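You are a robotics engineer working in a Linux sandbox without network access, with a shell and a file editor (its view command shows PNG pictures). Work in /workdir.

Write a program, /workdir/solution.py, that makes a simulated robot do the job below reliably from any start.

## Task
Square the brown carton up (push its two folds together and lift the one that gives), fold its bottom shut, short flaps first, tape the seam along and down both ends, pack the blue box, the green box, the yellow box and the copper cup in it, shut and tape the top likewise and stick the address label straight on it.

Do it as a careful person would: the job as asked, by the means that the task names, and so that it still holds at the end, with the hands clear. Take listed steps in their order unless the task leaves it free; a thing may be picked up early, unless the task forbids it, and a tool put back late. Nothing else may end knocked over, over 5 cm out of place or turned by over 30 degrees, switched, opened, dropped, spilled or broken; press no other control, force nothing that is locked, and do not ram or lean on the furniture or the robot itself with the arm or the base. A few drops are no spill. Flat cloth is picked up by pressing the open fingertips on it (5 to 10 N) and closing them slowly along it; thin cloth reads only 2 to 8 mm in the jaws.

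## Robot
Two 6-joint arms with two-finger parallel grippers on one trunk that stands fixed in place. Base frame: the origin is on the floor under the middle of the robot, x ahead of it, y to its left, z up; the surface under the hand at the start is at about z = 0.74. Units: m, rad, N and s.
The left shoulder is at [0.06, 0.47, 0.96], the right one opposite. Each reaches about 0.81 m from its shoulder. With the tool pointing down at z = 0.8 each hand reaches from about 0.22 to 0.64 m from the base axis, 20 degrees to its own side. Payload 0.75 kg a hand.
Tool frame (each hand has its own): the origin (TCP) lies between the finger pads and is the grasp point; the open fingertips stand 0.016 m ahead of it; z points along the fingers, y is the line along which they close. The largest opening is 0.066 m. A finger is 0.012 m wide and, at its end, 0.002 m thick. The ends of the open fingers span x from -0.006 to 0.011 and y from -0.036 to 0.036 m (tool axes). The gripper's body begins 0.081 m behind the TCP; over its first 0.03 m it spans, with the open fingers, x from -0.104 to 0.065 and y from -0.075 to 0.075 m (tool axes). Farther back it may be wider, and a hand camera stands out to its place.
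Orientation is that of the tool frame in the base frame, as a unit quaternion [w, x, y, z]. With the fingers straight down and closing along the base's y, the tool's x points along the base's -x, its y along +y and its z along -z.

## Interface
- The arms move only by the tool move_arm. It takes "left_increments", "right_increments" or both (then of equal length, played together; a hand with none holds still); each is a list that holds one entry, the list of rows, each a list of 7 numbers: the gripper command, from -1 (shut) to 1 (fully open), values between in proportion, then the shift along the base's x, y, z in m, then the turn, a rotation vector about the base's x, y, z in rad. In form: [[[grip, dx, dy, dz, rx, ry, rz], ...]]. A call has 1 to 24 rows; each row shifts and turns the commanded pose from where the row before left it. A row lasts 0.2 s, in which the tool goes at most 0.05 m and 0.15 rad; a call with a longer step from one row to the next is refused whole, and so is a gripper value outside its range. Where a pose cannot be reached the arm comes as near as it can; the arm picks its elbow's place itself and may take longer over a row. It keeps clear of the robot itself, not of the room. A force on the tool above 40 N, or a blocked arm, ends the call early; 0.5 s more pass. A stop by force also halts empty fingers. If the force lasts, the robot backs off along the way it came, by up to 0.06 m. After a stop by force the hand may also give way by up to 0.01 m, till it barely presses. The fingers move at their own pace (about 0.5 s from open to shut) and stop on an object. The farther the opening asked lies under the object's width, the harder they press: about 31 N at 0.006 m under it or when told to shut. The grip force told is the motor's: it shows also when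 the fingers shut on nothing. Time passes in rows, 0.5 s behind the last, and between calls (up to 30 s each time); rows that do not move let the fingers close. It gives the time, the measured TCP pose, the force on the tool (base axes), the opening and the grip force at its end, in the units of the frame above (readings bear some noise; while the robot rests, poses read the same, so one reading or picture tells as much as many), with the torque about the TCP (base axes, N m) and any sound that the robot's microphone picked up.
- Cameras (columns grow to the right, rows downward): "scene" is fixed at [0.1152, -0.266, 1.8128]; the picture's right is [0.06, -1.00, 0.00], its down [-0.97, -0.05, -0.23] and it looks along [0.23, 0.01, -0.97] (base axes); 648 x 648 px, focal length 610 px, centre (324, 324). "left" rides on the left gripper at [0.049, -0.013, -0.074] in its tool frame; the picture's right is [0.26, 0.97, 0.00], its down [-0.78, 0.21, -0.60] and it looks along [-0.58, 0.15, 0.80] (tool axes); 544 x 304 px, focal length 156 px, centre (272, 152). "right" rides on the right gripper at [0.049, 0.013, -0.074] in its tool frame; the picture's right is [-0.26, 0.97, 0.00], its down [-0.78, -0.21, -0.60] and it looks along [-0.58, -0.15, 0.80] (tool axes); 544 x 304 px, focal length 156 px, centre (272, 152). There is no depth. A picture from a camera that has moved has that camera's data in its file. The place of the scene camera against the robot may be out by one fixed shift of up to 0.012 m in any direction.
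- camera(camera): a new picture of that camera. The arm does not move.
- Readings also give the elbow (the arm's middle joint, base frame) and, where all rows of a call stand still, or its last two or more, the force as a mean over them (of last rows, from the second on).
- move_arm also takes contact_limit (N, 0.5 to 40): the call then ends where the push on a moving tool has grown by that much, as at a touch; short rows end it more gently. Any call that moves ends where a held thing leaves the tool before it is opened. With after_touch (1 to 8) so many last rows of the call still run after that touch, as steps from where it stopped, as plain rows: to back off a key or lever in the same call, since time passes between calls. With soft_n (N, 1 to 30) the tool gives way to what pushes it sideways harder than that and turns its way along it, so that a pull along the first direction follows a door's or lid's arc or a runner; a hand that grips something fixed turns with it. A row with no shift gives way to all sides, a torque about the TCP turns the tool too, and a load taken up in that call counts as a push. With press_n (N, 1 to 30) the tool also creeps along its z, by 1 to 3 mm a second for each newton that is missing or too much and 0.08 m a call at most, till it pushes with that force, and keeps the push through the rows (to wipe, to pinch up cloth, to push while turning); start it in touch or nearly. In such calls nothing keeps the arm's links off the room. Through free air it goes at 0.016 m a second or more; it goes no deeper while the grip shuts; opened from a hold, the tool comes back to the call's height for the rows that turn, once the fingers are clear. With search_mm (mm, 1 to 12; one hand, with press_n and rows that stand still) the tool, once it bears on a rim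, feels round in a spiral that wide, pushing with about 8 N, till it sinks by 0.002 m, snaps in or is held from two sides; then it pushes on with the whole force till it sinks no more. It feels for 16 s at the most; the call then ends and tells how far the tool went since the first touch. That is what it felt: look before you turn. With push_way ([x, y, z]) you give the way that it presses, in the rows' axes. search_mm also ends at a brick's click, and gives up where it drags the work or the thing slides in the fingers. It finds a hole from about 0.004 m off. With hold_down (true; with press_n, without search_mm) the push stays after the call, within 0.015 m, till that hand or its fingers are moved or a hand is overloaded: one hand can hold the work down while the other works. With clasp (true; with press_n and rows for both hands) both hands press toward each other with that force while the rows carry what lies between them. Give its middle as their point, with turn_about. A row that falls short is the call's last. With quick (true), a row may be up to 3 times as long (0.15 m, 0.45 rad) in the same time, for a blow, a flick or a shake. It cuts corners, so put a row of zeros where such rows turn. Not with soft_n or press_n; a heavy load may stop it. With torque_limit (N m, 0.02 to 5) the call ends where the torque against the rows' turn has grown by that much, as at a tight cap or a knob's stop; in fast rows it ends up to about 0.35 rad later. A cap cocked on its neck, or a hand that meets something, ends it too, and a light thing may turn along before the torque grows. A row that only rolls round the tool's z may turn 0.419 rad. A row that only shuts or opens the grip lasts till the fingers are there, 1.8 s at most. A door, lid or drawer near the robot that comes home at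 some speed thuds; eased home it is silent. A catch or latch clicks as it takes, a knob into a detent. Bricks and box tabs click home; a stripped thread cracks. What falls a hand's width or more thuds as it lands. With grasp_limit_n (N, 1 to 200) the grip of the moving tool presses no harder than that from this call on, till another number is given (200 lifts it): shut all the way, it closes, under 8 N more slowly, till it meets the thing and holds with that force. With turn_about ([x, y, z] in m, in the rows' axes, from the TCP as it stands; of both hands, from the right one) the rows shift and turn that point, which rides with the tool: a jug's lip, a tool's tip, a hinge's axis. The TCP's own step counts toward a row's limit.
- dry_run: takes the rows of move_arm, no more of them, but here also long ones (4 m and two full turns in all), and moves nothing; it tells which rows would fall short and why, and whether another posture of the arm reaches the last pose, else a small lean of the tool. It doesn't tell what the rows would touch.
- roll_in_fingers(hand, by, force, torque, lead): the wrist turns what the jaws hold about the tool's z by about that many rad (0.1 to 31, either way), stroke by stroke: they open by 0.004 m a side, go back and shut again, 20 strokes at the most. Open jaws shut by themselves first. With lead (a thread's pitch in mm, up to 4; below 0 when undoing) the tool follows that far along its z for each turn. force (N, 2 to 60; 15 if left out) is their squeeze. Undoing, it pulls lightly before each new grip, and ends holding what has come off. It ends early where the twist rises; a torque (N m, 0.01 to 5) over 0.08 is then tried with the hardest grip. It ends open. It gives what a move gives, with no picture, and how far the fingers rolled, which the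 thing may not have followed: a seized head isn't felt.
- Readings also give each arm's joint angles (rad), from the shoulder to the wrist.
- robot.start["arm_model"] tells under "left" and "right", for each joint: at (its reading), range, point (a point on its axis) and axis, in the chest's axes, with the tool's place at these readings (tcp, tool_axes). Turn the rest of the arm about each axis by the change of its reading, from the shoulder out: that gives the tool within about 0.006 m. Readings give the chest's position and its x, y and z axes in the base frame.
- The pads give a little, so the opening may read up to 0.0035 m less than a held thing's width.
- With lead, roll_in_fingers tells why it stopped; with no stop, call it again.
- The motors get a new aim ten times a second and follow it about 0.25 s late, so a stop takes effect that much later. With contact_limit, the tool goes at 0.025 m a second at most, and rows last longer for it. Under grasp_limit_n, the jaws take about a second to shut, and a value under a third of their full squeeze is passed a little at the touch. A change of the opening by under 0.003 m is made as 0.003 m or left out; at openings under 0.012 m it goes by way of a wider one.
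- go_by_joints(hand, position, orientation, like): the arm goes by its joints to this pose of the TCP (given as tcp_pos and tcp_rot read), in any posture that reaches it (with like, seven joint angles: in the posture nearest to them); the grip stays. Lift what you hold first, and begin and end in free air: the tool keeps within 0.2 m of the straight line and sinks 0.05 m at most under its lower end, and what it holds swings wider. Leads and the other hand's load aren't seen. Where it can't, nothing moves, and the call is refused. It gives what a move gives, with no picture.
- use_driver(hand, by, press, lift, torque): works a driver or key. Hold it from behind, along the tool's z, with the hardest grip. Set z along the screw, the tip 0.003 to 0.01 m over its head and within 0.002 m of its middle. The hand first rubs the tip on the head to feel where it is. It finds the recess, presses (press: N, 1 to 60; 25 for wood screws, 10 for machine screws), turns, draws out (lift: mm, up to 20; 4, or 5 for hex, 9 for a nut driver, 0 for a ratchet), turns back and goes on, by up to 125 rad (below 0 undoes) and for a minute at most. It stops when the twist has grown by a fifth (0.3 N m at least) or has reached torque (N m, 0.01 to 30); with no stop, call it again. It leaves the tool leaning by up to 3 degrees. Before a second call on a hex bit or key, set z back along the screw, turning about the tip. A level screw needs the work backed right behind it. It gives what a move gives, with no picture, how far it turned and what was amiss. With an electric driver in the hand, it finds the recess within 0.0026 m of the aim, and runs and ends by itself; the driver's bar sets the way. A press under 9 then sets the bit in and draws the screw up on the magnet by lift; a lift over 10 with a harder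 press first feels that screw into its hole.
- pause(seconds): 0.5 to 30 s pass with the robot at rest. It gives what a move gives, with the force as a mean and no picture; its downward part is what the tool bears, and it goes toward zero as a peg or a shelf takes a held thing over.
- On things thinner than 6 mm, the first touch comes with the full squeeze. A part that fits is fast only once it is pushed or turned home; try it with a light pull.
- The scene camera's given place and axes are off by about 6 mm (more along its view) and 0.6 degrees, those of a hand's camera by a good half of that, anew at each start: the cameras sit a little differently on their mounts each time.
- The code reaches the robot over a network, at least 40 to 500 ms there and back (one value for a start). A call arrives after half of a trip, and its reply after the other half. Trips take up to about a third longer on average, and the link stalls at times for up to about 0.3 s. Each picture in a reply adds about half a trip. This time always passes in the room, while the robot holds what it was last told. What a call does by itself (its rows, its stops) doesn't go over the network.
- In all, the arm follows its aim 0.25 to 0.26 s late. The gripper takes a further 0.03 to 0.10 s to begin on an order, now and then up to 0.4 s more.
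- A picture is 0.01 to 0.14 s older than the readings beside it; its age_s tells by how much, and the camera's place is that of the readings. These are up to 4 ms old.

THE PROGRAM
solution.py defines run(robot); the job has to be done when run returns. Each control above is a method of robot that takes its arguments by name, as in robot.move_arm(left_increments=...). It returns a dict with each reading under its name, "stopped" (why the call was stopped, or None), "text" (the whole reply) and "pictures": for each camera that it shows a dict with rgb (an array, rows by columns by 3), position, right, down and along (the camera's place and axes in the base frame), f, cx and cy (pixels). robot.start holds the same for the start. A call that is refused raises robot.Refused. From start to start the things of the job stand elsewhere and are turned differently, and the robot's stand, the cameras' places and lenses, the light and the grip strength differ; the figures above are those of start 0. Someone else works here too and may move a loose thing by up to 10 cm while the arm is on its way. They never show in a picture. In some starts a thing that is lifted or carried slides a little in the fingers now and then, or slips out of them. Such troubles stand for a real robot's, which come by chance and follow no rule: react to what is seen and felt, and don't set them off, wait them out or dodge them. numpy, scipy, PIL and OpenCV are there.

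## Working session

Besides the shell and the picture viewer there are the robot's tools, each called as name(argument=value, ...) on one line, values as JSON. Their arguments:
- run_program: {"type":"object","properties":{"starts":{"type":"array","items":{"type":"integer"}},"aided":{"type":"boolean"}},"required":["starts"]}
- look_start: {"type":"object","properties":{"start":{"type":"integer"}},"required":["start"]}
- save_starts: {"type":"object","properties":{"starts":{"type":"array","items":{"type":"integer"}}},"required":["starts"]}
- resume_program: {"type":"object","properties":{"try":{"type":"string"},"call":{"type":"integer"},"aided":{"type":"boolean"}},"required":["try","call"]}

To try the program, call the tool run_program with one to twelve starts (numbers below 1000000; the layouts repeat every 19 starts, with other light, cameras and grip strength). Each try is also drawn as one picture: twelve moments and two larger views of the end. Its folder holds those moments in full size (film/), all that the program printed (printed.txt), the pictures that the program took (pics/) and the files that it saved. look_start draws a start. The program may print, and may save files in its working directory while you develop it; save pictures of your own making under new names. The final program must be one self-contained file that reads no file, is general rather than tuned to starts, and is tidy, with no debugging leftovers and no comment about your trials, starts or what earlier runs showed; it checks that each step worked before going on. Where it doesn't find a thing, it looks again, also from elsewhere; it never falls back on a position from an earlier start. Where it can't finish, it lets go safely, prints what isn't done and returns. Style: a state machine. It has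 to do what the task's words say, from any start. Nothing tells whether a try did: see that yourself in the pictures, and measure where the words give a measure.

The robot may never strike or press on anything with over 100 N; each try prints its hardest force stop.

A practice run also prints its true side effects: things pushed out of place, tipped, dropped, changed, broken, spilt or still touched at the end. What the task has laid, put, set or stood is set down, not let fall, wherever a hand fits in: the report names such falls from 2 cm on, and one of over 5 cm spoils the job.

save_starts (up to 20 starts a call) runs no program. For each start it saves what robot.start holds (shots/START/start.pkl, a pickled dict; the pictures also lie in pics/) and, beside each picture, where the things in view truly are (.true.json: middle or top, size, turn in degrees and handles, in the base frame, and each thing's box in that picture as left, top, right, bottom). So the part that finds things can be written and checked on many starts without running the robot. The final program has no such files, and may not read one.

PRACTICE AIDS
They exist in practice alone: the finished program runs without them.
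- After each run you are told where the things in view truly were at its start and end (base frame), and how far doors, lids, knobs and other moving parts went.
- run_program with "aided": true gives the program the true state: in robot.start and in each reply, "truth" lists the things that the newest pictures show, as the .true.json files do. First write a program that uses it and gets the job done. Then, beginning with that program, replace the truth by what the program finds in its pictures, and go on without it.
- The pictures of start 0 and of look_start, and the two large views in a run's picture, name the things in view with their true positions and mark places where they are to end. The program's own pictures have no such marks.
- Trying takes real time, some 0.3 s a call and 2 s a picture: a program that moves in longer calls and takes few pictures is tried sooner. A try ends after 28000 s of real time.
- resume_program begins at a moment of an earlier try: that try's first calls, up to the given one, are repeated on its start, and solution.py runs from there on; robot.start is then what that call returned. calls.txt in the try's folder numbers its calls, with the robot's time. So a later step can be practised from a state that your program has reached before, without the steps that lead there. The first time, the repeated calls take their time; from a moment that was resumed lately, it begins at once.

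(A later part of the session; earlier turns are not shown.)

```bash
cd /workdir && wc -l src/*.py && cat src/62_flaps.py
```

```text
    13 src/00_head.py
   126 src/10_geometry.py
   223 src/20_arm.py
   158 src/30_body.py
   235 src/40_things.py
   209 src/45_seeing.py
   204 src/50_bench.py
   227 src/55_items.py
   112 src/58_squaring.py
   193 src/60_turning.py
    79 src/62_flaps.py
   252 src/65_taping.py
    80 src/70_packing.py
   112 src/80_label.py
   205 src/90_job.py
  2428 total
# ---------------------------------------------------------------- folding flaps

# The way of the shut fingertips round a short flap's hinge: inwards, upwards and their tilt. The card springs back
# by some 60 degrees, so the flap is bent that far into the carton.
SHORT_STROKE = [(-0.035, 0.11, 45), (-0.03, 0.04, 45), (-0.005, 0.048, 45), (0.02, 0.043, 45), (0.03, 0.02, 45),
                (0.031, 0.001, 43), (0.027, -0.014, 36), (0.023, -0.017, 30), (0.02, -0.02, 24), (0.0175, -0.023, 18),
                (0.024, -0.004, 28), (0.012, 0.045, 32), (-0.02, 0.11, 35)]
DEEPEST = 9
STRADDLE, HOLDING_DOWN = 0.053, 15


def plan_short_flaps(body, carton, solids):
    plan = {}
    for arm in body.arms:
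        out, hinge = X * arm.sign, X * arm.sign * SHORT_HINGE[0] + Z * (SHORT_HINGE - LONG_HINGE)
        path = [carton.seam_frame @ tips_at(hinge - out * inwards + Z * up, leaning(-out, rad(tilt))) for inwards, up, tilt in SHORT_STROKE]
        plan[arm] = arm.choose([path], 0, solids, 0)
    return plan


def fold_short_flaps(bench, plan):
    """Both hands fold the two short flaps at once, so that the carton stays where it is."""
    body = bench.body
    for arm, choice in plan.items():
        body.reach(arm, choice, 0, bench.solids())
    bench.confirm(bench.carton)
    body.go({arm: choice.poses[1] for arm, choice in plan.items()}, fix=1, within=0.002)
    for i in range(2, len(SHORT_STROKE)):
        step = body.move if DEEPEST - 1 <= i <= DEEPEST + 1 else body.go
        step({arm: choice.poses[i] for arm, choice in plan.items()},
             pace=0.006 if i <= DEEPEST else 0.015, spin=0.04, fix=int(i != DEEPEST or not bench.carton.rigid), within=0.0015)
    bench.carton.set_flaps(bench.carton.short, SQUARE)


def far_tip_at(frame, point, R, opening):
    """The tool pose that has the open fingertip on the far side of the seam's frame at a point."""
    return frame @ tips_at(point - R[:, 1] * np.sign(R[1, 1]) * opening / 2, R)


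def long_stroke(side, along, angles):
    """The way of a fingertip round a long flap's hinge; towards the end it goes from one place along the seam to another."""
    return [vec(np.interp(deg(angle), (55, 90), along), side * (LONG_HINGE[1] - 0.05 * math.sin(angle) + 0.005 * math.cos(angle)),
                0.05 * math.cos(angle) + 0.003 * math.sin(angle)) for angle in rad(angles)]


def plan_long_flaps(body, carton, solids):
    """A flap is too stiff to be folded unless the other hand stops the carton. The left hand takes the far flap between
    its fingers; the right folds the near flap with one finger, so that the other ends beside the wall; then the left
    folds the far flap and ends astride the seam."""
    frame, tilts = carton.seam_frame, rad([38, 44, 50, 58])
    far = [vec(-0.055, HALF_WIDTH + 0.022, height) for height in (0.115, 0.026)] + [vec(-0.055, HALF_WIDTH + 0.002, 0.024)]
    far += long_stroke(1, (-0.055, -0.055), [15, 35, 55, 70, 80, 90])
    near = long_stroke(-1, (-0.055, -0.025), [-30, -10, 15, 35, 55, 70, 80, 90])
    near = [near[0] + Z * 0.075, *near, near[-1] + vec(0, -0.06, 0.06), near[-1] + vec(0, -0.06, 0.11)]
    far = [[far_tip_at(frame, tip, leaning(heading(rad(-18)), tilt), STRADDLE) for tip in far] for tilt in tilts]
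    near = [[far_tip_at(frame, tip, leaning(heading(rad(115)), tilt) @ turn(Z * rad(-60)), FULL_OPENING) for tip in near] for tilt in rad([30, 20])]
    return {body.left: body.left.choose(far, 0.4 * np.abs(tilts - tilts[1]), solids, STRADDLE),
            body.right: body.right.choose(near, 0, solids, FULL_OPENING)}


def fold_long_flaps(bench, plan):
    """Shut the long flaps and leave the left hand on them."""
    body, carton = bench.body, bench.carton
    left, right = body.arms
    far, near = plan[left].poses, plan[right].poses
    body.reach(left, plan[left], STRADDLE, bench.solids())
    body.reach(right, plan[right], FULL_OPENING, bench.solids())
    bench.confirm(carton)
    for goals in zip(far[1:3], near[1:3]):
        body.go(dict(zip(body.arms, goals)), pace=0.012, fix=2, within=0.0015)
    for goals in [(far[2], T) for T in near[3:-2]] + [(T, near[-3]) for T in far[3:]]:
        body.go(dict(zip(body.arms, goals)), pace=0.006, fix=2, within=0.002)
    body.press(left, -Z, HOLDING_DOWN, wait=8, hold_down=True)
    body.go({right: list(near[-2:])})
    carton.set_flaps(carton.long, rad(30))
    bench.park(right)
    bench.fit_flaps()
    if not carton.shut:
        raise Setback("a long flap has sprung up")
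```

```bash
cd /workdir && cat dev/h.py && cat src/90_job.py
```

```text
from job import *
import job as J, pickle, time
from PIL import Image
np.set_printoptions(precision=4,suppress=True,linewidth=200)
LOG=open('log.txt','w')
def log(*a): print(*a,file=LOG,flush=True)
def mm(v): return ','.join(f'{x*1000:.0f}' for x in np.ravel(v))
def ff(v): return ','.join(f'{x:.0f}' for x in v)
class Spy:
    def __init__(s,robot,n=0): s.r=robot; s.n=n; s.truth={}; s.start=robot.start; s.Refused=robot.Refused; s.take(robot.start)
    def take(s,r):
        for t in r.get('truth') or []: s.truth[t['name']]=t
    def __getattr__(s,name):
        def f(**k):
            try: r=getattr(s.r,name)(**k)
            except s.Refused as e: log('  refused',s.n,name,str(e)[:90]); raise
            s.n+=1; s.take(r); s.last=r
            if r.get('stopped') or 'out of reach' in r['text']: log('  !',s.n,name,(r.get('stopped') or '')[:90],[l[:170] for l in r['text'].split('\n') if 'out of reach' in l])
            if 'heard' in r['text']: log('   ',s.n,[l for l in r['text'].split('\n') if 'heard' in l])
            return r
        return f
def shot(b,name=None,cam='scene'):
    b.robot.truth={k:v for k,v in b.robot.truth.items() if not k.startswith('brown')}
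    r=b.call('camera',camera=cam); P=r['pictures'][cam]
    if name: Image.fromarray(P['rgb']).save(f'p_{name}.png'); pickle.dump(dict(P=P,truth=r.get('truth'),q={a.side:a.read_joints for a in b.arms},w={a.side:a.width for a in b.arms}),open(f'p_{name}.pkl','wb'))
    return P
def cent(b,tag=''):
    log(b.robot.n,tag,' '.join(f"{''.join(w[0] if w!='back' else 'k' for w in n.split()[2:]) or 'c'}({mm(t['centre'])})"+(f"={t['now']:.0f}" if 'now' in t else f"y{t['yaw']:.0f}t{t['tilt']}") for n,t in sorted(b.robot.truth.items()) if 'carton' in n and 'centre' in t))
def things(b,tag=''):
    log(b.robot.n,tag,' '.join(f"{n.split()[0]}({mm(t['centre'])})y{t['yaw']:.0f}t{t['tilt']}" for n,t in sorted(b.robot.truth.items()) if n.split()[0] in('blue','green','yellow','copper','address')))
def st(b,a,tag=''): log(b.robot.n,tag,a.side[0],'p',mm(a.pose[:3,3]),'e',mm(a.pose[:3,3]-a.aim[:3,3]),'lead',mm(a.lead[:3]),'F',ff(a.force),'w',mm([a.width]))
def ck(b,name,**extra):
    r=b.robot; b.robot=None; pickle.dump((b,r.n,r.truth,extra),open(f'ck_{name}.pkl','wb')); b.robot=r; log('CK',name,r.n)
def load(robot,f):
    b,n,truth,extra=pickle.load(open('/workdir/runs/'+f,'rb')); b.robot=Spy(robot,n); b.robot.truth=truth; return b,extra
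def tbox(b,*names):
    return [(planar(*t['centre'][:2],rad(t['yaw']),t['centre'][2]),np.array(t['size'])/2) for n,t in b.robot.truth.items() if n in names]
ITEMS=('blue box','green box','yellow box','copper cup')
def true_carton(b,T):
    """shift/turn the expected pose T onto the truth (front wall or other walls)"""
    Tt=b.robot.truth; W={k:vec(*Tt['brown carton '+k+' wall']['centre']) for k in('left','right','back') if 'brown carton '+k+' wall' in Tt}
    if 'brown carton' in Tt: W['front']=vec(*Tt['brown carton']['centre']); yaw=rad(Tt['brown carton']['yaw'])
    else: yaw=bearing(W['right']-W['left'])
    T=planar(0,0,wrap(yaw-bearing(T[:3,0]),math.pi),0)@T; out=[]
    for k,c in W.items():
        offs=[s*T[:3,0]*.112 for s in(1,-1)] if k in('left','right') else [s*T[:3,1]*.0765 for s in(1,-1)]
        out.append([c-o for o in offs])
    best=min(itertools.product(*out),key=lambda cs:np.std(cs,0).sum()); T[:3,3]=np.mean(best,0); return T
def trace(b,fn):
    """call fn after every Body.move"""
    m=Body.move
    def move(s,*a,**k):
        r=m(s,*a,**k); fn(); return r
    Body.move=move; return lambda:setattr(Body,'move',m)
FURNITURE=[ROBOT_PLATE]
def terr(w):
    Tt=w.body.robot.truth; out=[]
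    for t in w.known():
        n={'carton':'brown carton','tape gun':'red tape gun'}.get(t.name,t.name)
        if n not in Tt: continue
        T=t.T@t.wall(True,-1) if t is w.carton else t.T@pose(X*.0965) if n=='leaflet' else t.T
        out.append(f"{t.name[:4]}({mm(T[:2,3]-Tt[n]['centre'][:2])};{deg(wrap(bearing(t.T[:3,0])-rad(Tt[n]['yaw']+(90 if n in('label feeder','leaflet') else 0)),math.pi)):.0f})")
    return ' '.join(out)
def save(w,name,**extra):
    b=w.body; r=b.robot; b.robot=None; pickle.dump((w,r.n,r.truth,extra),open(f'ck_{name}.pkl','wb')); b.robot=r; log('CK',name,r.n)
def restore(robot,f):
    w,n,truth,extra=pickle.load(open('/workdir/runs/'+f,'rb')); w.body.robot=Spy(robot,n); w.body.robot.truth=truth; return w,extra
def overlay(w,view,name,things=None,scale=2):
    from v import draw
    Image.fromarray(draw(view,things or w.known(),scale)).save(f'p_{name}.png')

import traceback
def jsave(j,name,state):
    b=j.body; r=b.robot; b.robot=None; pickle.dump((j,r.n,r.truth,state),open(f'ck_{name}.pkl','wb')); b.robot=r
def jload(robot,run,n):
    import glob
    j,n,truth,state=pickle.load(open(glob.glob(f'/workdir/runs/{run}*/ck_{n}.pkl')[0],'rb')); j.body.robot=Spy(robot,n); j.body.robot.truth=truth; patch(j); return j,state
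def status(j):
    w=j.bench; C=w.carton; Tt=j.body.robot.truth
    if C.T is None: return ''
    a=[t['now'] for n,t in Tt.items() if n.startswith('brown') and n.endswith('wall') and 'now' in t]
    fl=lambda d:','.join(f'{deg(v):.0f}' for v in d.values())
    tf=' '.join(''.join(x[0] if x!='back' else 'k' for x in n.split()[2:4])+f"{t['now']:.0f}" for n,t in sorted(Tt.items()) if n.startswith('brown') and n.endswith('flap') and abs(t.get('now',0))>4)
    return f"C({mm(C.T[:2,3])}) y{deg(bearing(C.T[:3,0])):.0f} r{deg(math.atan2(C.T[2,1],C.T[2,2])):.0f} a{deg(C.angle):.0f}/{a and round(a[0])} s{fl(C.short)} l{fl(C.long)} [{tf}] err {terr(w).split()[0]}"
def drive(j,state,until,limit=14,setbacks=3,pics=False):
    w=j.bench; ref=Bench.refresh
    def refresh(s,*a,**k):
        try: v=ref(s,*a,**k)
        finally: log('   ',j.body.robot.n,'seen',status(j))
        if pics: overlay(w,v,str(j.body.robot.n))
        return v
    Bench.refresh=refresh
    for k in range(limit):
        n=j.body.robot.n; jsave(j,n,state)
        if state in until or not state: break
        log(n,state); t0=time.process_time()
        try: state=getattr(j,state)()
        except Setback as e:
            log('  SETBACK',j.body.robot.n,e,[f.name for f in traceback.extract_tb(e.__traceback__)][1:]); shot(j.body,f'sb{j.body.robot.n}'); setbacks-=1
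            if setbacks<=0: break
            try: state=j.recover(state)
            except Setback as e: log('  recover failed',e)
        except Exception: log(traceback.format_exc()[-900:]); break
    n=j.body.robot.n; jsave(j,n,state); log(n,'END',state,terr(w)); Bench.refresh=ref
def walls(b,tag=''):
    T=b.robot.truth; out=[]
    for n,k in(('brown carton','f'),('brown carton left wall','l'),('brown carton right wall','r'),('brown carton back wall','k')):
        if n in T: out.append(f"{k}({mm(T[n]['centre'])})"+(f"={T[n]['now']:.0f}" if 'now' in T[n] else f"y{T[n]['yaw']:.0f}t{T[n]['tilt']}"))
    log(b.robot.n,tag,' '.join(out))
def watch_log():
    wg=J.watch_gun
    def watch(bench,*g):
        h=wg(bench,*g); a=bench.body.right; t=bench.body.robot.truth.get('red tape gun'); T=a.pose@h; G=np.linalg.inv(bench.carton.seam_frame)@T
        log('   gun',bench.body.robot.n,'swing %.0f'%deg(swing_of(h)),'rv',ff(deg(turn_of(h[:3,:3]@gun_in_hand(swing_of(h))[:3,:3].T))),'roller',mm(apply(G,ROLLER)),'err',mm(T[:3,3]-t['centre']) if t else None,'w',mm([a.width]))
        return h
    J.watch_gun=watch

def patch(j):
    for k,v in dict(strips=0,steps_done=1).items(): vars(j).setdefault(k,v)
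    for a in j.body.arms: vars(a).setdefault('held',None)
    vars(j.bench).setdefault('label',Thing("label",2*LABEL_HALF,WHITE))

def tab_log():
    ts=J.tape_shows
    def shows(view,carton,line):
        r=ts(view,carton,line); k=len([f for f in __import__('os').listdir('.') if f.startswith('p_tab')]); log('   tape',k,view.camera.name,''.join('#' if x else '.' for x in r))
        if view.camera.arm:
            P=np.array([[(line[0][0],a,-d) for a in np.arange(-.08,.08,.001)] for d in np.arange(-.01,.11,.001)])
            im=(sample(view.rgb,view.project(apply(carton.seam_frame,P)))*330).clip(0,255).astype(np.uint8); im[10::10,:6]=255; Image.fromarray(im).save(f'p_tab{k}.png')
        return r
    J.tape_shows=shows

def acts_log():
    import os
    def wrapf(n):
        f=getattr(J,n)
        def g(bench,*a,**k):
            log('  >',bench.body.robot.n,n,*[getattr(x,'name',None) or x.side for x in a if isinstance(x,(Arm,Thing,Carton))]); return f(bench,*a,**k)
        setattr(J,n,g)
    for n in 'slide raise_walls pinch_and_lead clasp_and_lead take'.split(): wrapf(n)
def full(robot,run=None,n=None,until=('done',),setbacks=6,limit=120):
    t=time.time(); acts_log(); watch_log(); tab_log()
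    j,s=jload(robot,run,n) if run else (Job(Spy(robot)),'survey')
    drive(j,s,until,limit,setbacks); shot(j.body,'end'); things(j.body); log('real %.0f s'%(time.time()-t))

def flap_trace(j,pics=(),cam='scene'):
    w=j.bench; b=j.body; F=np.linalg.inv(w.carton.seam_frame); k=[0]
    def fn():
        T=b.robot.truth; e='bottom' if w.carton.upper_end==BOTTOM else 'top'; o='top' if e=='bottom' else 'bottom'
        fl=lambda e:' '.join(f"{T[n]['now']:.0f}" if n in T else '-' for x in('front','back','left','right') for n in[f'brown carton {x} {e} flap'])
        c=T['brown carton']; log(' ',k[0],b.robot.n,'L',mm(apply(F,b.left.tip)),'R',mm(apply(F,b.right.tip)),'|',fl(e),'|',fl(o),'| c',mm(apply(F,vec(*c['centre']))),'y%.0f t%s'%(c['yaw'],c['tilt']))
        if k[0] in pics: shot(b,f'k{k[0]}',cam)
        k[0]+=1
    return trace(b,fn),fn
# ---------------------------------------------------------------- the job

STEPS = ["square the carton", "fold and tape the bottom", "pack the carton", "fold and tape the top", "stick the label on"]
MOST_VISITS, MOST_SETBACKS = 24, 25


class Job:
    """The state machine. Each state looks, does what is still missing and names the next state."""

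    def __init__(self, robot):
        self.body = Body(robot)
        self.bench = Bench(self.body)
        self.strips = self.steps_done = 0

    def run(self):
        state, visits, setbacks = "survey", Counter(), 0
        while state != "done":
            visits[state, self.steps_done] += 1
            if visits[state, self.steps_done] > MOST_VISITS or setbacks > MOST_SETBACKS:
                return self.give_up()
            try:
                state = getattr(self, state)()
            except Setback as setback:
                print(f"{state}: {setback}")
                setbacks += 1
                state = self.recover(state)
        print("The carton is packed, taped and labelled.")

    def survey(self):
        self.bench.survey()
        return "square"

    def square(self):
        bench, carton = self.bench, self.bench.carton
        bench.refresh()
        if deg(carton.angle) > 85:
            self.steps_done = 1
            return "fold_short"
        plan = squaring_place(bench, bench.solids(carton, *bench.items))
        if plan is None:
            raise Setback("there is no room to square the carton")
        room = squaring_room(bench, plan)
        if store_one(bench, items_in(bench, room + [WORK_AREA]), room + [WORK_AREA]):
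            return "square"
        if any(draw_nearer(bench, item) for item in bench.items if not within_reach(bench, item)):
            return "square"
        if items_in(bench, room):
            plan = squaring_place(bench, bench.solids(carton))
        if plan is None:
            clear_one(bench, room)
        elif plan.place is carton.T:
            raise_walls(bench, plan)
        elif not slide(bench, self.body.right, carton, plan.place):
            raise Setback("the carton cannot be drawn to its place")
        return "square"

    def labelling_worth(self, carton, solids):
        shut = carton.as_if()
        shut.set_flaps(shut.short, SQUARE)
        shut.set_flaps(shut.long, SQUARE)
        return 0.3 + least_score(plan_label(self.body.left, self.bench.feeder, shut, solids))

    def sealing_worth(self, carton, solids):
        score = least_score(plan_long_flaps(self.body, carton, solids).values())
        if score > 0:
            score = min(score, least_score(plan_taping(self.body, carton, solids).values()))
        if score > 0 and carton.rigid:
            score = min(score, max(self.labelling_worth(carton, solids), 0.3))
        return score

    def folding_worth(self, carton, solids):
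        score = least_score(plan_short_flaps(self.body, carton, solids).values())
        return score if score < 0.5 else min(score, 0.5 + max(self.sealing_worth(carton, solids), 0) / 2)

    def fold_short(self):
        bench, carton = self.bench, self.bench.carton
        bench.refresh()
        if not bring(bench, UPRIGHT if carton.rigid else BOTTOM_UP, (-90, -80, -70, -54, -48, -42), self.folding_worth):
            return "fold_short"
        fold_short_flaps(bench, plan_short_flaps(self.body, carton, bench.solids(carton, *bench.items)))
        return "fold_long"

    def fold_long(self):
        bench, carton = self.bench, self.bench.carton
        bench.refresh()
        if not bring(bench, UPRIGHT if carton.rigid else BOTTOM_UP, range(-54, -29, 4), self.sealing_worth):
            return "fold_long"
        fold_long_flaps(bench, plan_long_flaps(self.body, carton, bench.solids(carton, *bench.items)))
        self.strips = 0
        return "fetch_gun"

    def check_flaps(self):
        """Long flaps that have hardly been bent were jammed by the short ones."""
        carton = self.bench.carton
        self.bench.park()
        self.bench.fit_flaps()
        return "fold_long" if min(carton.long[carton.upper_end, side] for side in (1, -1)) > rad(22) else "fold_short"

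    def fetch_gun(self):
        take_gun(self.bench)
        return "tape"

    def tape(self):
        self.strips += 1
        set_swing(self.bench)
        strip = Strip(self.bench)
        strip.look()
        strip.up_the_wall()
        strip.along_the_top()
        strip.down_the_wall()
        strip.cut()
        return "return_gun"

    def return_gun(self):
        self.bench.park(self.body.left)
        lay_gun(self.bench)
        return "check_tape"

    def check_tape(self):
        bench, carton = self.bench, self.bench.carton
        bench.park()
        bench.fit_flaps()
        if not seam_is_taped(bench.refresh(), carton) or min(tab_length(bench, arm) for arm in self.body.arms) < 0.03:
            return "fold_long"
        self.steps_done += 1
        if carton.rigid:
            return "label"
        carton.rigid = True
        return "pack"

    def packing_worth(self, carton, solids):
        if carton.T[1, 3] > PACKING_LEFTMOST:
            return -np.inf
        return least_score(plan_packing(self.body.right, item, carton, solids) for item in make_items())

    def pack(self):
        bench = self.bench
        view = bench.refresh()
        if bench.carton.way == UPRIGHT and is_packed(bench, view, bench.items[0]):
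            bench.items.pop(0)
        if not bench.items:
            self.steps_done = 3
            return "fold_short"
        if bring(bench, UPRIGHT, range(-30, 11, 8), self.packing_worth):
            pack(bench, bench.items[0])
        return "pack"

    def label(self):
        bench, carton = self.bench, self.bench.carton
        bench.refresh()
        if not bring(bench, UPRIGHT, range(-60, -29, 10), self.labelling_worth):
            return "label"
        taking, laying = plan_label(self.body.left, bench.feeder, carton, bench.solids(carton))
        take_label(bench, taking)
        lay_label(bench, laying)
        return "press_label"

    def press_label(self):
        bench = self.bench
        view = bench.refresh()
        bench.label.T = label_place(bench.carton)
        if not bench.refine(bench.label, view):
            return "label"
        press_label(bench)
        return "finish"

    def finish(self):
        bench, gun = self.bench, self.bench.gun
        bench.refresh()
        if np.linalg.norm((gun.T - gun.home)[:3, 3]) < 0.035 and abs(wrap(bearing(gun.T[:3, 0]) - bearing(gun.home[:3, 0]))) < rad(22):
            return "done"
        take_gun(bench)
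        lay_gun(bench)
        return "finish"

    def recover(self, state):
        """Free the hands after a setback, and name the state to go on with."""
        body, bench = self.body, self.bench
        with_gun = bench.gun.T is None and bench.gun.home is not None and holds_gun(body.right)
        if with_gun and state in ("fetch_gun", "tape") and self.strips < 3:
            body.back_off(body.right)
            return "tape"
        if bench.gun.T is None and not with_gun:
            bench.gun.T = bench.gun.home
        for arm in body.arms:
            with contextlib.suppress(Setback):
                let_go(bench, arm, keep=with_gun and arm is body.right)
        if with_gun and state != "finish":
            return "return_gun"
        if with_gun:
            with contextlib.suppress(Setback):
                lay_gun(bench)
        return {"fold_long": "check_flaps", "fetch_gun": "check_flaps", "tape": "check_flaps",
                "return_gun": "check_tape", "label": "press_label"}.get(state, state)

    def give_up(self):
        with contextlib.suppress(Setback):
            if self.recover("return_gun") == "return_gun":
                self.return_gun()
            self.bench.park()
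        print("Not done:", "; ".join(STEPS[self.steps_done:]))


def run(robot):
    Job(robot).run()
```

```bash
cd /workdir && cat solution.py && ls runs | tail -8 && cat runs/113*/log.txt | cut -c1-170 && cat src/30_body.py
```

```text
import sys; sys.path.insert(0,'/workdir/dev')
from h import *
def run(robot):
    r,n=('107_start19',355) if robot.start['clock']>500 else ('107_start24',317)
    j,s=jload(robot,r,n); un,fn=flap_trace(j)
    try: j.fold_long()
    except Setback as e: log(e)
    fn(); log(status(j))
107_start19
107_start24
108_start24
109_start19
110_start19
111_start19
112_start19
113_start19
  0 367 L -60,75,113 R 101,-367,187 | -1 -1 90 88 | -0 1 -0 -0 | c 5,-77,-52 y-42 t90
  1 372 L -59,74,114 R -57,-136,101 | -1 -1 90 88 | -0 1 -0 -0 | c 5,-77,-52 y-42 t90
  2 376 L -61,74,23 R -57,-135,25 | -1 -1 90 88 | -0 1 -0 -0 | c 5,-77,-52 y-42 t90
  3 379 L -60,56,24 R -56,-119,35 | -1 -1 90 88 | -0 1 -0 -0 | c 5,-77,-52 y-42 t90
  4 382 L -58,58,23 R -57,-99,34 | 8 3 90 88 | -0 1 -0 -0 | c 5,-72,-51 y-43 t90
  5 385 L -59,58,19 R -57,-81,29 | 27 7 90 88 | 0 2 -0 -0 | c 5,-71,-51 y-42 t90
  6 388 L -63,54,22 R -56,-67,18 | 52 7 90 88 | 0 1 -0 -0 | c 6,-73,-52 y-42 t89
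  7 391 L -61,48,26 R -44,-61,5 | 71 5 89 89 | 0 1 -0 -0 | c 19,-75,-52 y-39 t88
  8 394 L -61,51,22 R -35,-57,-2 | 77 2 89 89 | 1 1 -0 -0 | c 30,-74,-52 y-37 t90
  9 397 L -61,54,21 R -26,-56,-12 | 87 2 89 90 | 2 1 -0 -0 | c 40,-74,-52 y-35 t90
  10 400 L -59,43,54 R -25,-58,-13 | 89 5 90 90 | 3 1 -0 -0 | c 40,-75,-52 y-35 t90
  11 403 L -59,26,48 R -27,-59,-14 | 90 20 90 90 | 4 1 -0 -0 | c 40,-76,-51 y-35 t90
  12 406 L -61,8,29 R -29,-56,-11 | 88 58 90 90 | 2 1 -0 -0 | c 37,-73,-50 y-35 t90
  13 409 L -62,2,17 R -27,-55,-11 | 86 75 90 90 | 1 1 -0 -0 | c 39,-72,-51 y-35 t90
  14 412 L -61,-1,10 R -26,-55,-10 | 86 85 90 90 | 1 1 -0 -0 | c 40,-72,-52 y-35 t90
  15 415 L -60,-2,6 R -26,-55,-10 | 90 90 90 90 | 1 1 -0 -0 | c 39,-71,-51 y-35 t90
  16 417 L -60,-3,5 R -26,-113,92 | 90 90 90 90 | 2 1 -0 -0 | c 40,-74,-52 y-35 t90
  17 420 L -60,-3,5 R 104,-365,180 | 90 90 90 90 | 2 1 -0 -0 | c 40,-74,-52 y-35 t90
C(381,-236) y-35 r0 a93/92 s90,90,0,0 l90,90,-0,2 [kb90 fb90 lb90 rb90] err cart(-3,2;0)
# ---------------------------------------------------------------- motion


class Setback(Exception):
    """A step did not go as planned; the state machine looks again and retries."""


class Body:
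    """Moves the two arms and corrects for their sag by the readings."""

    def __init__(self, robot):
        self.robot = robot
        self.left, self.right = Arm("left"), Arm("right")
        self.arms = (self.left, self.right)
        self.heard = []
        self.note(robot.start)
        self.rebase(*self.arms)

    def note(self, reply):
        for arm in self.arms:
            if arm.side + "_tcp_pos" not in reply:
                continue
            w, x, y, z = reply[arm.side + "_tcp_rot"]
            arm.read_pose = pose(reply[arm.side + "_tcp_pos"], Rotation.from_quat([x, y, z, w]).as_matrix())
            arm.read_joints = np.delete(np.array(reply[arm.side + "_joint angles"], float), 2)
            arm.width = reply[arm.side + "_grip_width"]
            arm.force = np.array(reply[arm.side + "_wrist_force"])
            arm.moment = np.array(reply[arm.side + "_moment"])
        for line in reply.get("text", "").splitlines():
            if line.startswith("heard"):
                self.heard += re.findall(r"\w+", line)[1:]

    def call(self, control, **arguments):
        reply = getattr(self.robot, control)(**arguments)
        self.note(reply)
        return reply

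    def other(self, arm):
        return self.right if arm is self.left else self.left

    @staticmethod
    def rebase(*arms):
        """Take the measured pose as the one that was asked for."""
        for arm in arms:
            arm.told, arm.aim, arm.lead = arm.read_pose, arm.pose, np.zeros(6)

    @staticmethod
    def row(arm, shift=np.zeros(3), spin=np.zeros(3)):
        return [float(value) for value in (2 * arm.opening / FULL_OPENING - 1, *shift, *spin)]

    def play(self, tracks, **options):
        """Lead the arms through equally many poses each. False if the robot ended it early."""
        rows = {}
        for arm, poses in tracks.items():
            told = arm.as_read(poses)
            told[:, :3, 3] += arm.lead[:3]
            told[:, :3, :3] = turn(arm.lead[3:]) @ told[:, :3, :3]
            before = np.concatenate([[arm.told], told[:-1]])
            rows[arm] = np.hstack([told[:, :3, 3] - before[:, :3, 3],
                                   turn_of(told[:, :3, :3] @ np.swapaxes(before[:, :3, :3], 1, 2))])
            arm.told, arm.aim = told[-1], poses[-1]
        parts = np.ceil(np.max([np.maximum(np.linalg.norm(r[:, :3], axis=1) / 0.048, np.linalg.norm(r[:, 3:], axis=1) / 0.145)
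                                for r in rows.values()], 0) + 1e-9).astype(int)
        rows = {arm: np.repeat(r / parts[:, None], parts, 0) for arm, r in rows.items()}
        for first in range(0, parts.sum(), 24):
            reply = self.call("move_arm", **options, **{
                arm.side + "_increments": [[self.row(arm, r[:3], r[3:]) for r in all_rows[first:first + 24]]]
                for arm, all_rows in rows.items()})
            if reply["stopped"] or "out of reach" in reply["text"]:
                self.rebase(*tracks)
                return False
        return True

    def move(self, goals, pace=0.02, spin=0.1, fix=0, within=0.001, loose=None, **options):
        """Move arms together through their waypoints, then correct them up to fix times, but not along loose."""
        paths = {arm: [arm.aim] + (list(goal) if isinstance(goal, list) else [goal]) for arm, goal in goals.items()}
        legs = range(len(next(iter(paths.values()))) - 1)
        counts = [max(steps(path[i], path[i + 1], pace, spin) for path in paths.values()) for i in legs]
        tracks = {arm: np.concatenate([between(path[i], path[i + 1], counts[i]) for i in legs])
                  for arm, path in paths.items()}
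        if not self.play(tracks, **options):
            return False
        for _ in range(fix):
            off = []
            for arm in goals:
                shift, angle = arm.aim[:3, 3] - arm.pose[:3, 3], turn_of(arm.aim[:3, :3] @ arm.pose[:3, :3].T)
                if loose is not None:
                    shift -= loose * (shift @ loose)
                if np.linalg.norm(shift) > within or np.linalg.norm(angle) > 0.02:
                    arm.lead = arm.lead + np.r_[shift, angle * (np.linalg.norm(angle) > 0.012)]
                    arm.lead[:3] *= min(1, 0.045 / np.linalg.norm(arm.lead[:3]).clip(1e-9))
                    off.append(arm)
            if off and not self.play({arm: arm.aim[None] for arm in off}):
                return False
        return True

    def go(self, goals, **options):
        """A move that has to run to its end."""
        if not self.move(goals, **options):
            raise Setback("a move was stopped")

    def shift(self, shifts, **options):
        return self.move({arm: moved(arm.aim, shift) for arm, shift in shifts.items()}, **options)

    def grip(self, arm, opening, **options):
        arm.opening = opening
        self.play({arm: np.tile(arm.aim, (3, 1, 1))}, **options)

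    def press(self, arm, way, force, goals=(), wait=4, pace=0.003, **options):
        """Push along way with a steady force, for wait rows at rest and then on, across way, through the goals."""
        goals = [moved(goal, way * ((arm.aim - goal)[:3, 3] @ way)) for goal in goals]
        poses = np.concatenate([np.tile(arm.aim, (wait, 1, 1)), densify([arm.aim, *goals], pace, 0.04)[1:]])
        done = self.play({arm: poses}, press_n=force, push_way=[float(value) for value in way], **options)
        self.rebase(arm)
        return done

    def back_off(self, arm):
        """Draw the hand up and out of whatever it has met."""
        self.rebase(arm)
        self.shift({arm: Z * 0.02 - arm.aim[:3, 2] * 0.005}, pace=0.01)
        self.shift({arm: Z * 0.06 - flat(arm.aim[:3, 2]) * 0.02}, fix=1, within=0.005)

    def reach(self, arm, choice, opening, solids):
        """Go through free air to the first pose of a chosen path."""
        self.grip(arm, opening)
        self.travel(arm, choice.joints[0], solids)
        self.go({arm: choice.poses[0]}, fix=1, within=0.003)

    def travel(self, arm, goal, solids, gently=False):
        """Go through free air to the joint angles goal. Gently, the wrist has to stay bent the same way."""
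        route = arm.route(goal, solids + self.other(arm).boxes())
        if route is None:
            raise Setback(f"no free way for the {arm.side} arm")
        for a, b in zip([arm.joints] + route, route):
            if gently:
                self.go({arm: list(arm.forward(np.linspace(a, b, 2 + int(np.abs(b - a).max() / 0.07))[1:]))}, pace=0.03)
                continue
            tool = arm.forward(np.linspace(a, b, 9))[:, :3, 3]
            bow = np.linalg.norm(tool - np.linspace(tool[0], tool[-1], 9), axis=1).max()
            went = [self.go_by_joints(arm, q) for q in np.linspace(a, b, 2 + int(math.sqrt(bow / 0.02)))[1:]]
            if not went[-1]:
                raise Setback(f"the {arm.side} arm refused a move")

    def go_by_joints(self, arm, q):
        """False if the robot refuses."""
        read = q - arm.offsets
        T = arm.reading(read)
        try:
            reply = self.call("go_by_joints", hand=arm.side, position=T[:3, 3].tolist(),
                              orientation=np.roll(Rotation.from_matrix(T[:3, :3]).as_quat(), 1).tolist(),
                              like=np.insert(read, 2, 0).tolist())
        except self.robot.Refused:
            return False
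        arm.told, arm.aim, arm.lead = T, arm.forward(q), np.zeros(6)
        if reply["stopped"]:
            self.rebase(arm)
            raise Setback(f"the {arm.side} arm was stopped on its way")
        return True
```

```bash
cd /workdir && cat src/20_arm.py && grep -n "def " src/10_geometry.py
```

```text
# ---------------------------------------------------------------- arms

SIDES = ("left", "right")
FINGERTIP = vec(0.003, 0, 0.016)
FULL_OPENING = 0.066
JOINT_LOW = vec(-3.054, -1.815, 0.035, -3.054, -1.8326, -3.054)
JOINT_HIGH = vec(3.054, 1.2217, 3.1067, 3.054, 2.199, 3.054)
ELBOW, FOREARM, HAND_LENGTH = vec(0.0596, 0, 0.3), 0.3, 0.2
UPPER_ARM, ELBOW_SET = math.hypot(ELBOW[0], ELBOW[2]), math.atan2(ELBOW[0], ELBOW[2])

# The hand as balls (x, y, z, radius) in the tool frame; a finger's y counts from its pad.
FINGER_BALLS = np.array([
    (0, .002, .013, .003), (.007, .002, .013, .003), (-.002, .005, 0, .005), (.009, .005, 0, .005),
    (-.008, .011, -.02, .008), (.012, .011, -.02, .008), (-.014, .017, -.045, .011), (.017, .017, -.045, .011),
    (-.009, .017, -.065, .011), (.009, .017, -.065, .011)])
BODY_BALLS = np.array(
    [(x, y, -.086, .013) for x in (-.009, .009) for y in (-.064, -.042, -.02, 0, .02, .042, .064)]
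    + [(.025, y, -.097, .006) for y in (-.07, -.035, .035, .07)]
    + [(-.1, y, -.111, .014) for y in (-.01, .01)] + [(-.079, y, -.122, .015) for y in (-.01, .01)]
    + [(-.012, 0, -.115, .026), (-.05, 0, -.124, .014), (0, 0, -.15, .033), (0, 0, -.19, .035)])
FINGER_COUNT = 2 * len(FINGER_BALLS)
NO_LOAD = np.zeros((0, 4))
Choice = namedtuple("Choice", "score index poses joints")


def best_of(choices):
    return max(filter(None, choices), key=lambda choice: choice.score, default=None)


def least_score(choices):
    return min(choice.score if choice else -np.inf for choice in choices)


def about(axis, angles):
    """Rotations about the y (1) or z (2) axis."""
    R = np.zeros(np.shape(angles) + (3, 3))
    i, j = (axis + 1) % 3, (axis + 2) % 3
    R[..., axis, axis] = 1
    R[..., i, i] = R[..., j, j] = np.cos(angles)
    R[..., j, i] = np.sin(angles)
    R[..., i, j] = -np.sin(angles)
    return R


class Arm:
    """Kinematics, shape and command state of one arm. Poses are true ones, unless they are called read or told."""

    def __init__(self, side):
        self.side = side
        self.sign = 1 if side == "right" else -1
        self.base = self.read_base = pose((0.06, -0.47 * self.sign, 0.96))
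        self.offsets = np.zeros(6)
        self.opening = FULL_OPENING
        self.load, self.held = NO_LOAD, None
        self.read_joints = self.read_pose = self.told = self.aim = None
        self.lead = np.zeros(6)
        self.width = self.force = self.moment = None

    @property
    def shoulder(self):
        return self.base[:3, 3]

    def chain(self, q):
        """Tool pose and elbow for joint angles (..., 6)."""
        q = np.asarray(q)
        upper = self.base[:3, :3] @ about(2, self.sign * q[..., 0]) @ about(1, q[..., 1])
        fore = upper @ about(1, q[..., 2])
        elbow = self.shoulder + upper @ ELBOW
        T = np.zeros(q.shape[:-1] + (4, 4))
        T[..., :3, :3] = fore @ about(2, self.sign * q[..., 3]) @ about(1, q[..., 4]) @ about(2, self.sign * q[..., 5])
        T[..., :3, 3] = elbow + FOREARM * fore[..., 2] + HAND_LENGTH * T[..., :3, 2]
        T[..., 3, 3] = 1
        return T, elbow

    def forward(self, q):
        return self.chain(q)[0]

    def reading(self, read_joints):
        """The tool pose as the robot reckons it."""
        return self.read_base @ np.linalg.inv(self.base) @ self.forward(read_joints)

    def inverse(self, T, flipped):
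        """Joint angles for poses (..., 4, 4) with the wrist bent one way or the other, and the reach to spare."""
        T = np.linalg.inv(self.base) @ T
        wrist = T[..., :3, 3] - HAND_LENGTH * T[..., :3, 2]
        reach = np.linalg.norm(wrist, axis=-1)
        bend = np.arccos(np.clip((reach ** 2 - UPPER_ARM ** 2 - FOREARM ** 2) / (2 * UPPER_ARM * FOREARM), -1, 1))
        swing = np.arctan2(wrist[..., 1], wrist[..., 0])
        pitch = (np.arctan2(np.hypot(wrist[..., 0], wrist[..., 1]), wrist[..., 2]) - ELBOW_SET
                 - np.arctan2(FOREARM * np.sin(bend), UPPER_ARM + FOREARM * np.cos(bend)))
        M = np.swapaxes(about(2, swing) @ about(1, pitch + bend + ELBOW_SET), -1, -2) @ T[..., :3, :3]
        s = -1 if flipped else 1
        q = np.stack([self.sign * swing, pitch, bend + ELBOW_SET,
                      self.sign * np.arctan2(s * M[..., 1, 2], s * M[..., 0, 2]),
                      s * np.arccos(np.clip(M[..., 2, 2], -1, 1)),
                      self.sign * np.arctan2(s * M[..., 2, 1], -s * M[..., 2, 0])], -1)
        return q, UPPER_ARM + FOREARM - reach

    def follow(self, poses, flipped):
        """Joint paths for pose paths (..., n, 4, 4), and how much room (rad) each keeps to the arm's limits."""
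        q, spare = self.inverse(poses, flipped)
        q = np.unwrap(q, axis=-2)
        read = q - self.offsets
        room = np.minimum(np.minimum(read - JOINT_LOW, JOINT_HIGH - read).min(-1), np.abs(read[..., 4]) - 0.15)
        return q, np.minimum(room, np.minimum(spare - 0.012, 0.45 - spare) * 10).min(-1)

    @property
    def joints(self):
        return self.read_joints + self.offsets

    @property
    def flipped(self):
        return self.read_joints[4] < 0

    def true_pose(self, read_joints, read_pose):
        return self.forward(read_joints + self.offsets) @ np.linalg.inv(self.reading(read_joints)) @ read_pose

    @property
    def pose(self):
        return self.true_pose(self.read_joints, self.read_pose)

    @property
    def tip(self):
        return apply(self.pose, FINGERTIP)

    def as_read(self, poses):
        """The poses to tell the robot so that the tool truly gets to these."""
        q, _ = self.inverse(poses, self.flipped)
        return self.reading(q - self.offsets) @ np.linalg.inv(self.forward(q)) @ poses

    def hand_balls(self, opening=None):
        half = (self.opening if opening is None else opening) / 2
        finger = FINGER_BALLS + vec(0, half, 0, 0)
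        camera = [(.052, .013 * self.sign, -.082, .013), (.032, .008 * self.sign, -.085, .006)]
        return np.vstack([finger, finger * vec(1, -1, 1, 1), BODY_BALLS, camera])

    def balls(self, q, opening=None, load=NO_LOAD):
        """Centres (..., n, 3) and radii (n) of the balls that make up hand, load and links; the fingers come first."""
        T, elbow = self.chain(q)
        hand = np.vstack([self.hand_balls(opening), load])
        centres = hand[:, :3] @ np.swapaxes(T[..., :3, :3], -1, -2) + T[..., None, :3, 3]
        wrist = T[..., :3, 3] - HAND_LENGTH * T[..., :3, 2]
        links = [wrist + (elbow - wrist) * part for part in np.linspace(0.1, 1, 7)]
        links += [elbow + (self.shoulder - elbow) * part for part in (0.25, 0.5)]
        radii = np.concatenate([hand[:, 3], np.linspace(0.036, 0.055, 7), [0.06, 0.06]])
        return np.concatenate([centres, np.stack(links, -2)], -2), radii

    def clearance(self, q, solids, opening=None, load=NO_LOAD):
        """Least distance between the arm at joint angles (..., 6) and the solids or the table; fingers may come closer."""
        centres, radii = self.balls(q, opening, load)
        height = centres[..., 2] - TABLE
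        height[..., :FINGER_COUNT] += 0.012
        return (np.minimum(solids.distance(centres), height) - radii).min(-1)

    def boxes(self, q=None, load=None):
        """Boxes round the hand and its links, for the other arm to keep clear of."""
        T, elbow = self.chain(self.joints if q is None else q)
        wrist = T[:3, 3] - HAND_LENGTH * T[:3, 2]
        half = self.opening / 2
        parts = [(pose((.003, 0, -.003)), (.013, half + .012, .019)), (pose((0, 0, -.048)), (.027, half + .027, .027)),
                 (pose((.005, 0, -.086)), (.026, .075, .014)), (pose((.045, .013 * self.sign, -.082)), (.02, .012, .012)),
                 (pose((-.07, 0, -.117)), (.045, .022, .022)), (pose((0, 0, -.16)), (.033, .033, .06))]
        parts += [(pose(ball[:3]), 0.8 * ball[3] * np.ones(3)) for ball in (self.load if load is None else load)]
        links = [(pose((a + b) / 2, axes(b - a, x=Z + 0.01 * X)), (.04, .05, np.linalg.norm(b - a) / 2 + .02))
                 for a, b in ((wrist, elbow), (elbow, self.shoulder))]
        return placed(T, parts) + links

    def rate(self, paths, solids, opening=None, ways=(False, True), load=NO_LOAD):
        """For pose paths (m, n, 4, 4): scores up to 1 by room in the joints and clearance, and the joint paths."""
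        scores, joints = np.full(len(paths), -np.inf), np.zeros(paths.shape[:2] + (6,))
        turned = np.arccos(np.clip(((paths[:, 1:, :3, :3] * paths[:, :-1, :3, :3]).sum((2, 3)) - 1) / 2, -1, 1))
        for flipped in ways:
            q, room = self.follow(paths, flipped)
            smooth = (np.abs(np.diff(q, axis=1)).max(2) - turned).max(1, initial=0) < 0.6
            able = np.flatnonzero((room > 0.08) & smooth)
            gap = self.clearance(q[able], solids, opening, load).min(1)
            score = np.where(gap > 0.004, np.minimum(np.minimum(room[able] / 0.3, gap / 0.018), 1), -np.inf)
            better = score > scores[able]
            scores[able[better]], joints[able[better]] = score[better], q[able[better]]
        return scores, joints

    def choose(self, paths, costs, solids, opening=None, ways=(False, True), load=NO_LOAD):
        """The path with the best score less cost; None if none will do."""
        paths = np.array(paths)
        scores, joints = self.rate(paths, solids, opening, ways, load)
        i = np.argmax(scores - costs)
        return Choice((scores - costs)[i], i, paths[i], joints[i]) if np.isfinite((scores - costs)[i]) else None

    def hand_gap(self, poses, solids, opening=None):
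        """Least distance between the solids and the hand, its fingers' ends left out, at poses (..., 4, 4)."""
        hand = self.hand_balls(opening)
        hand = hand[hand[:, 2] < -0.03]
        centres = hand[:, :3] @ np.swapaxes(poses[..., :3, :3], -1, -2) + poses[..., None, :3, 3]
        return (solids.distance(centres) - hand[:, 3]).min(-1)

    def route(self, goal, solids):
        """Joint waypoints from here to the goal that keep clear of the solids, or None."""
        start = self.joints
        ends = np.minimum(self.clearance(np.array([start, goal]), solids, load=self.load) - 0.002, 0.025)

        def free(a, b):
            q = np.linspace(a, b, 2 + int(np.abs(b - a).max() / 0.04))
            away = [np.linalg.norm(self.forward(q)[:, :3, 3] - self.forward(end)[:3, 3], axis=1) for end in (start, goal)]
            need = np.minimum(np.minimum(ends[0] + 0.15 * away[0], ends[1] + 0.15 * away[1]), 0.025)
            return (self.clearance(q, solids, load=self.load) >= need).all()

        def raised(q, height):
            return q - vec(0, height / 0.45, 0, 0, 0, 0)

        options = [[goal]] + [[raised(start, a), raised(goal, b), goal]
                              for a, b in ((.08, .08), (.2, .08), (.08, .2), (.2, .2), (.35, .35))]
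        chance = np.random.default_rng(0)
        for _ in range(150):
            one, two = (raised(start + (goal - start) * part, chance.uniform(0, 0.3)) + chance.normal(0, 0.25, 6)
                        for part in (chance.uniform(0, 0.4), chance.uniform(0.6, 1)))
            options.append([one, two, goal])
        for option in options:
            option = [np.clip(q, JOINT_LOW + 0.12, JOINT_HIGH - 0.12) for q in option[:-1]] + [goal]
            if start[4] * goal[4] > 0 and any(q[4] * np.sign(goal[4]) < 0.2 for q in option[:-1]):
                continue
            if all(free(a, b) for a, b in zip([start] + option, option)):
                return option
        return None
8:def vec(*values):
12:def unit(v):
16:def flat(v):
20:def heading(angle):
24:def bearing(v):
28:def wrap(angle, period=2 * math.pi):
32:def turn(rotvec):
36:def turn_of(R):
40:def pose(p=(0, 0, 0), R=np.eye(3)):
46:def planar(x, y, yaw, z=TABLE):
50:def moved(T, shift):
54:def swung(T, point, rotvec):
60:def apply(T, points):
64:def axes(z, x=None, y=None):
71:def leaning(direction, tilt):
77:def tips_at(point, R):
82:def between(A, B, count):
91:def steps(A, B, pace, spin):
98:def densify(path, pace=0.025, spin=0.15):
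105:    def __init__(self, boxes):
108:    def __add__(self, boxes):
111:    def distance(self, points):
119:    def gap(self, boxes):
125:def placed(T, boxes):
```

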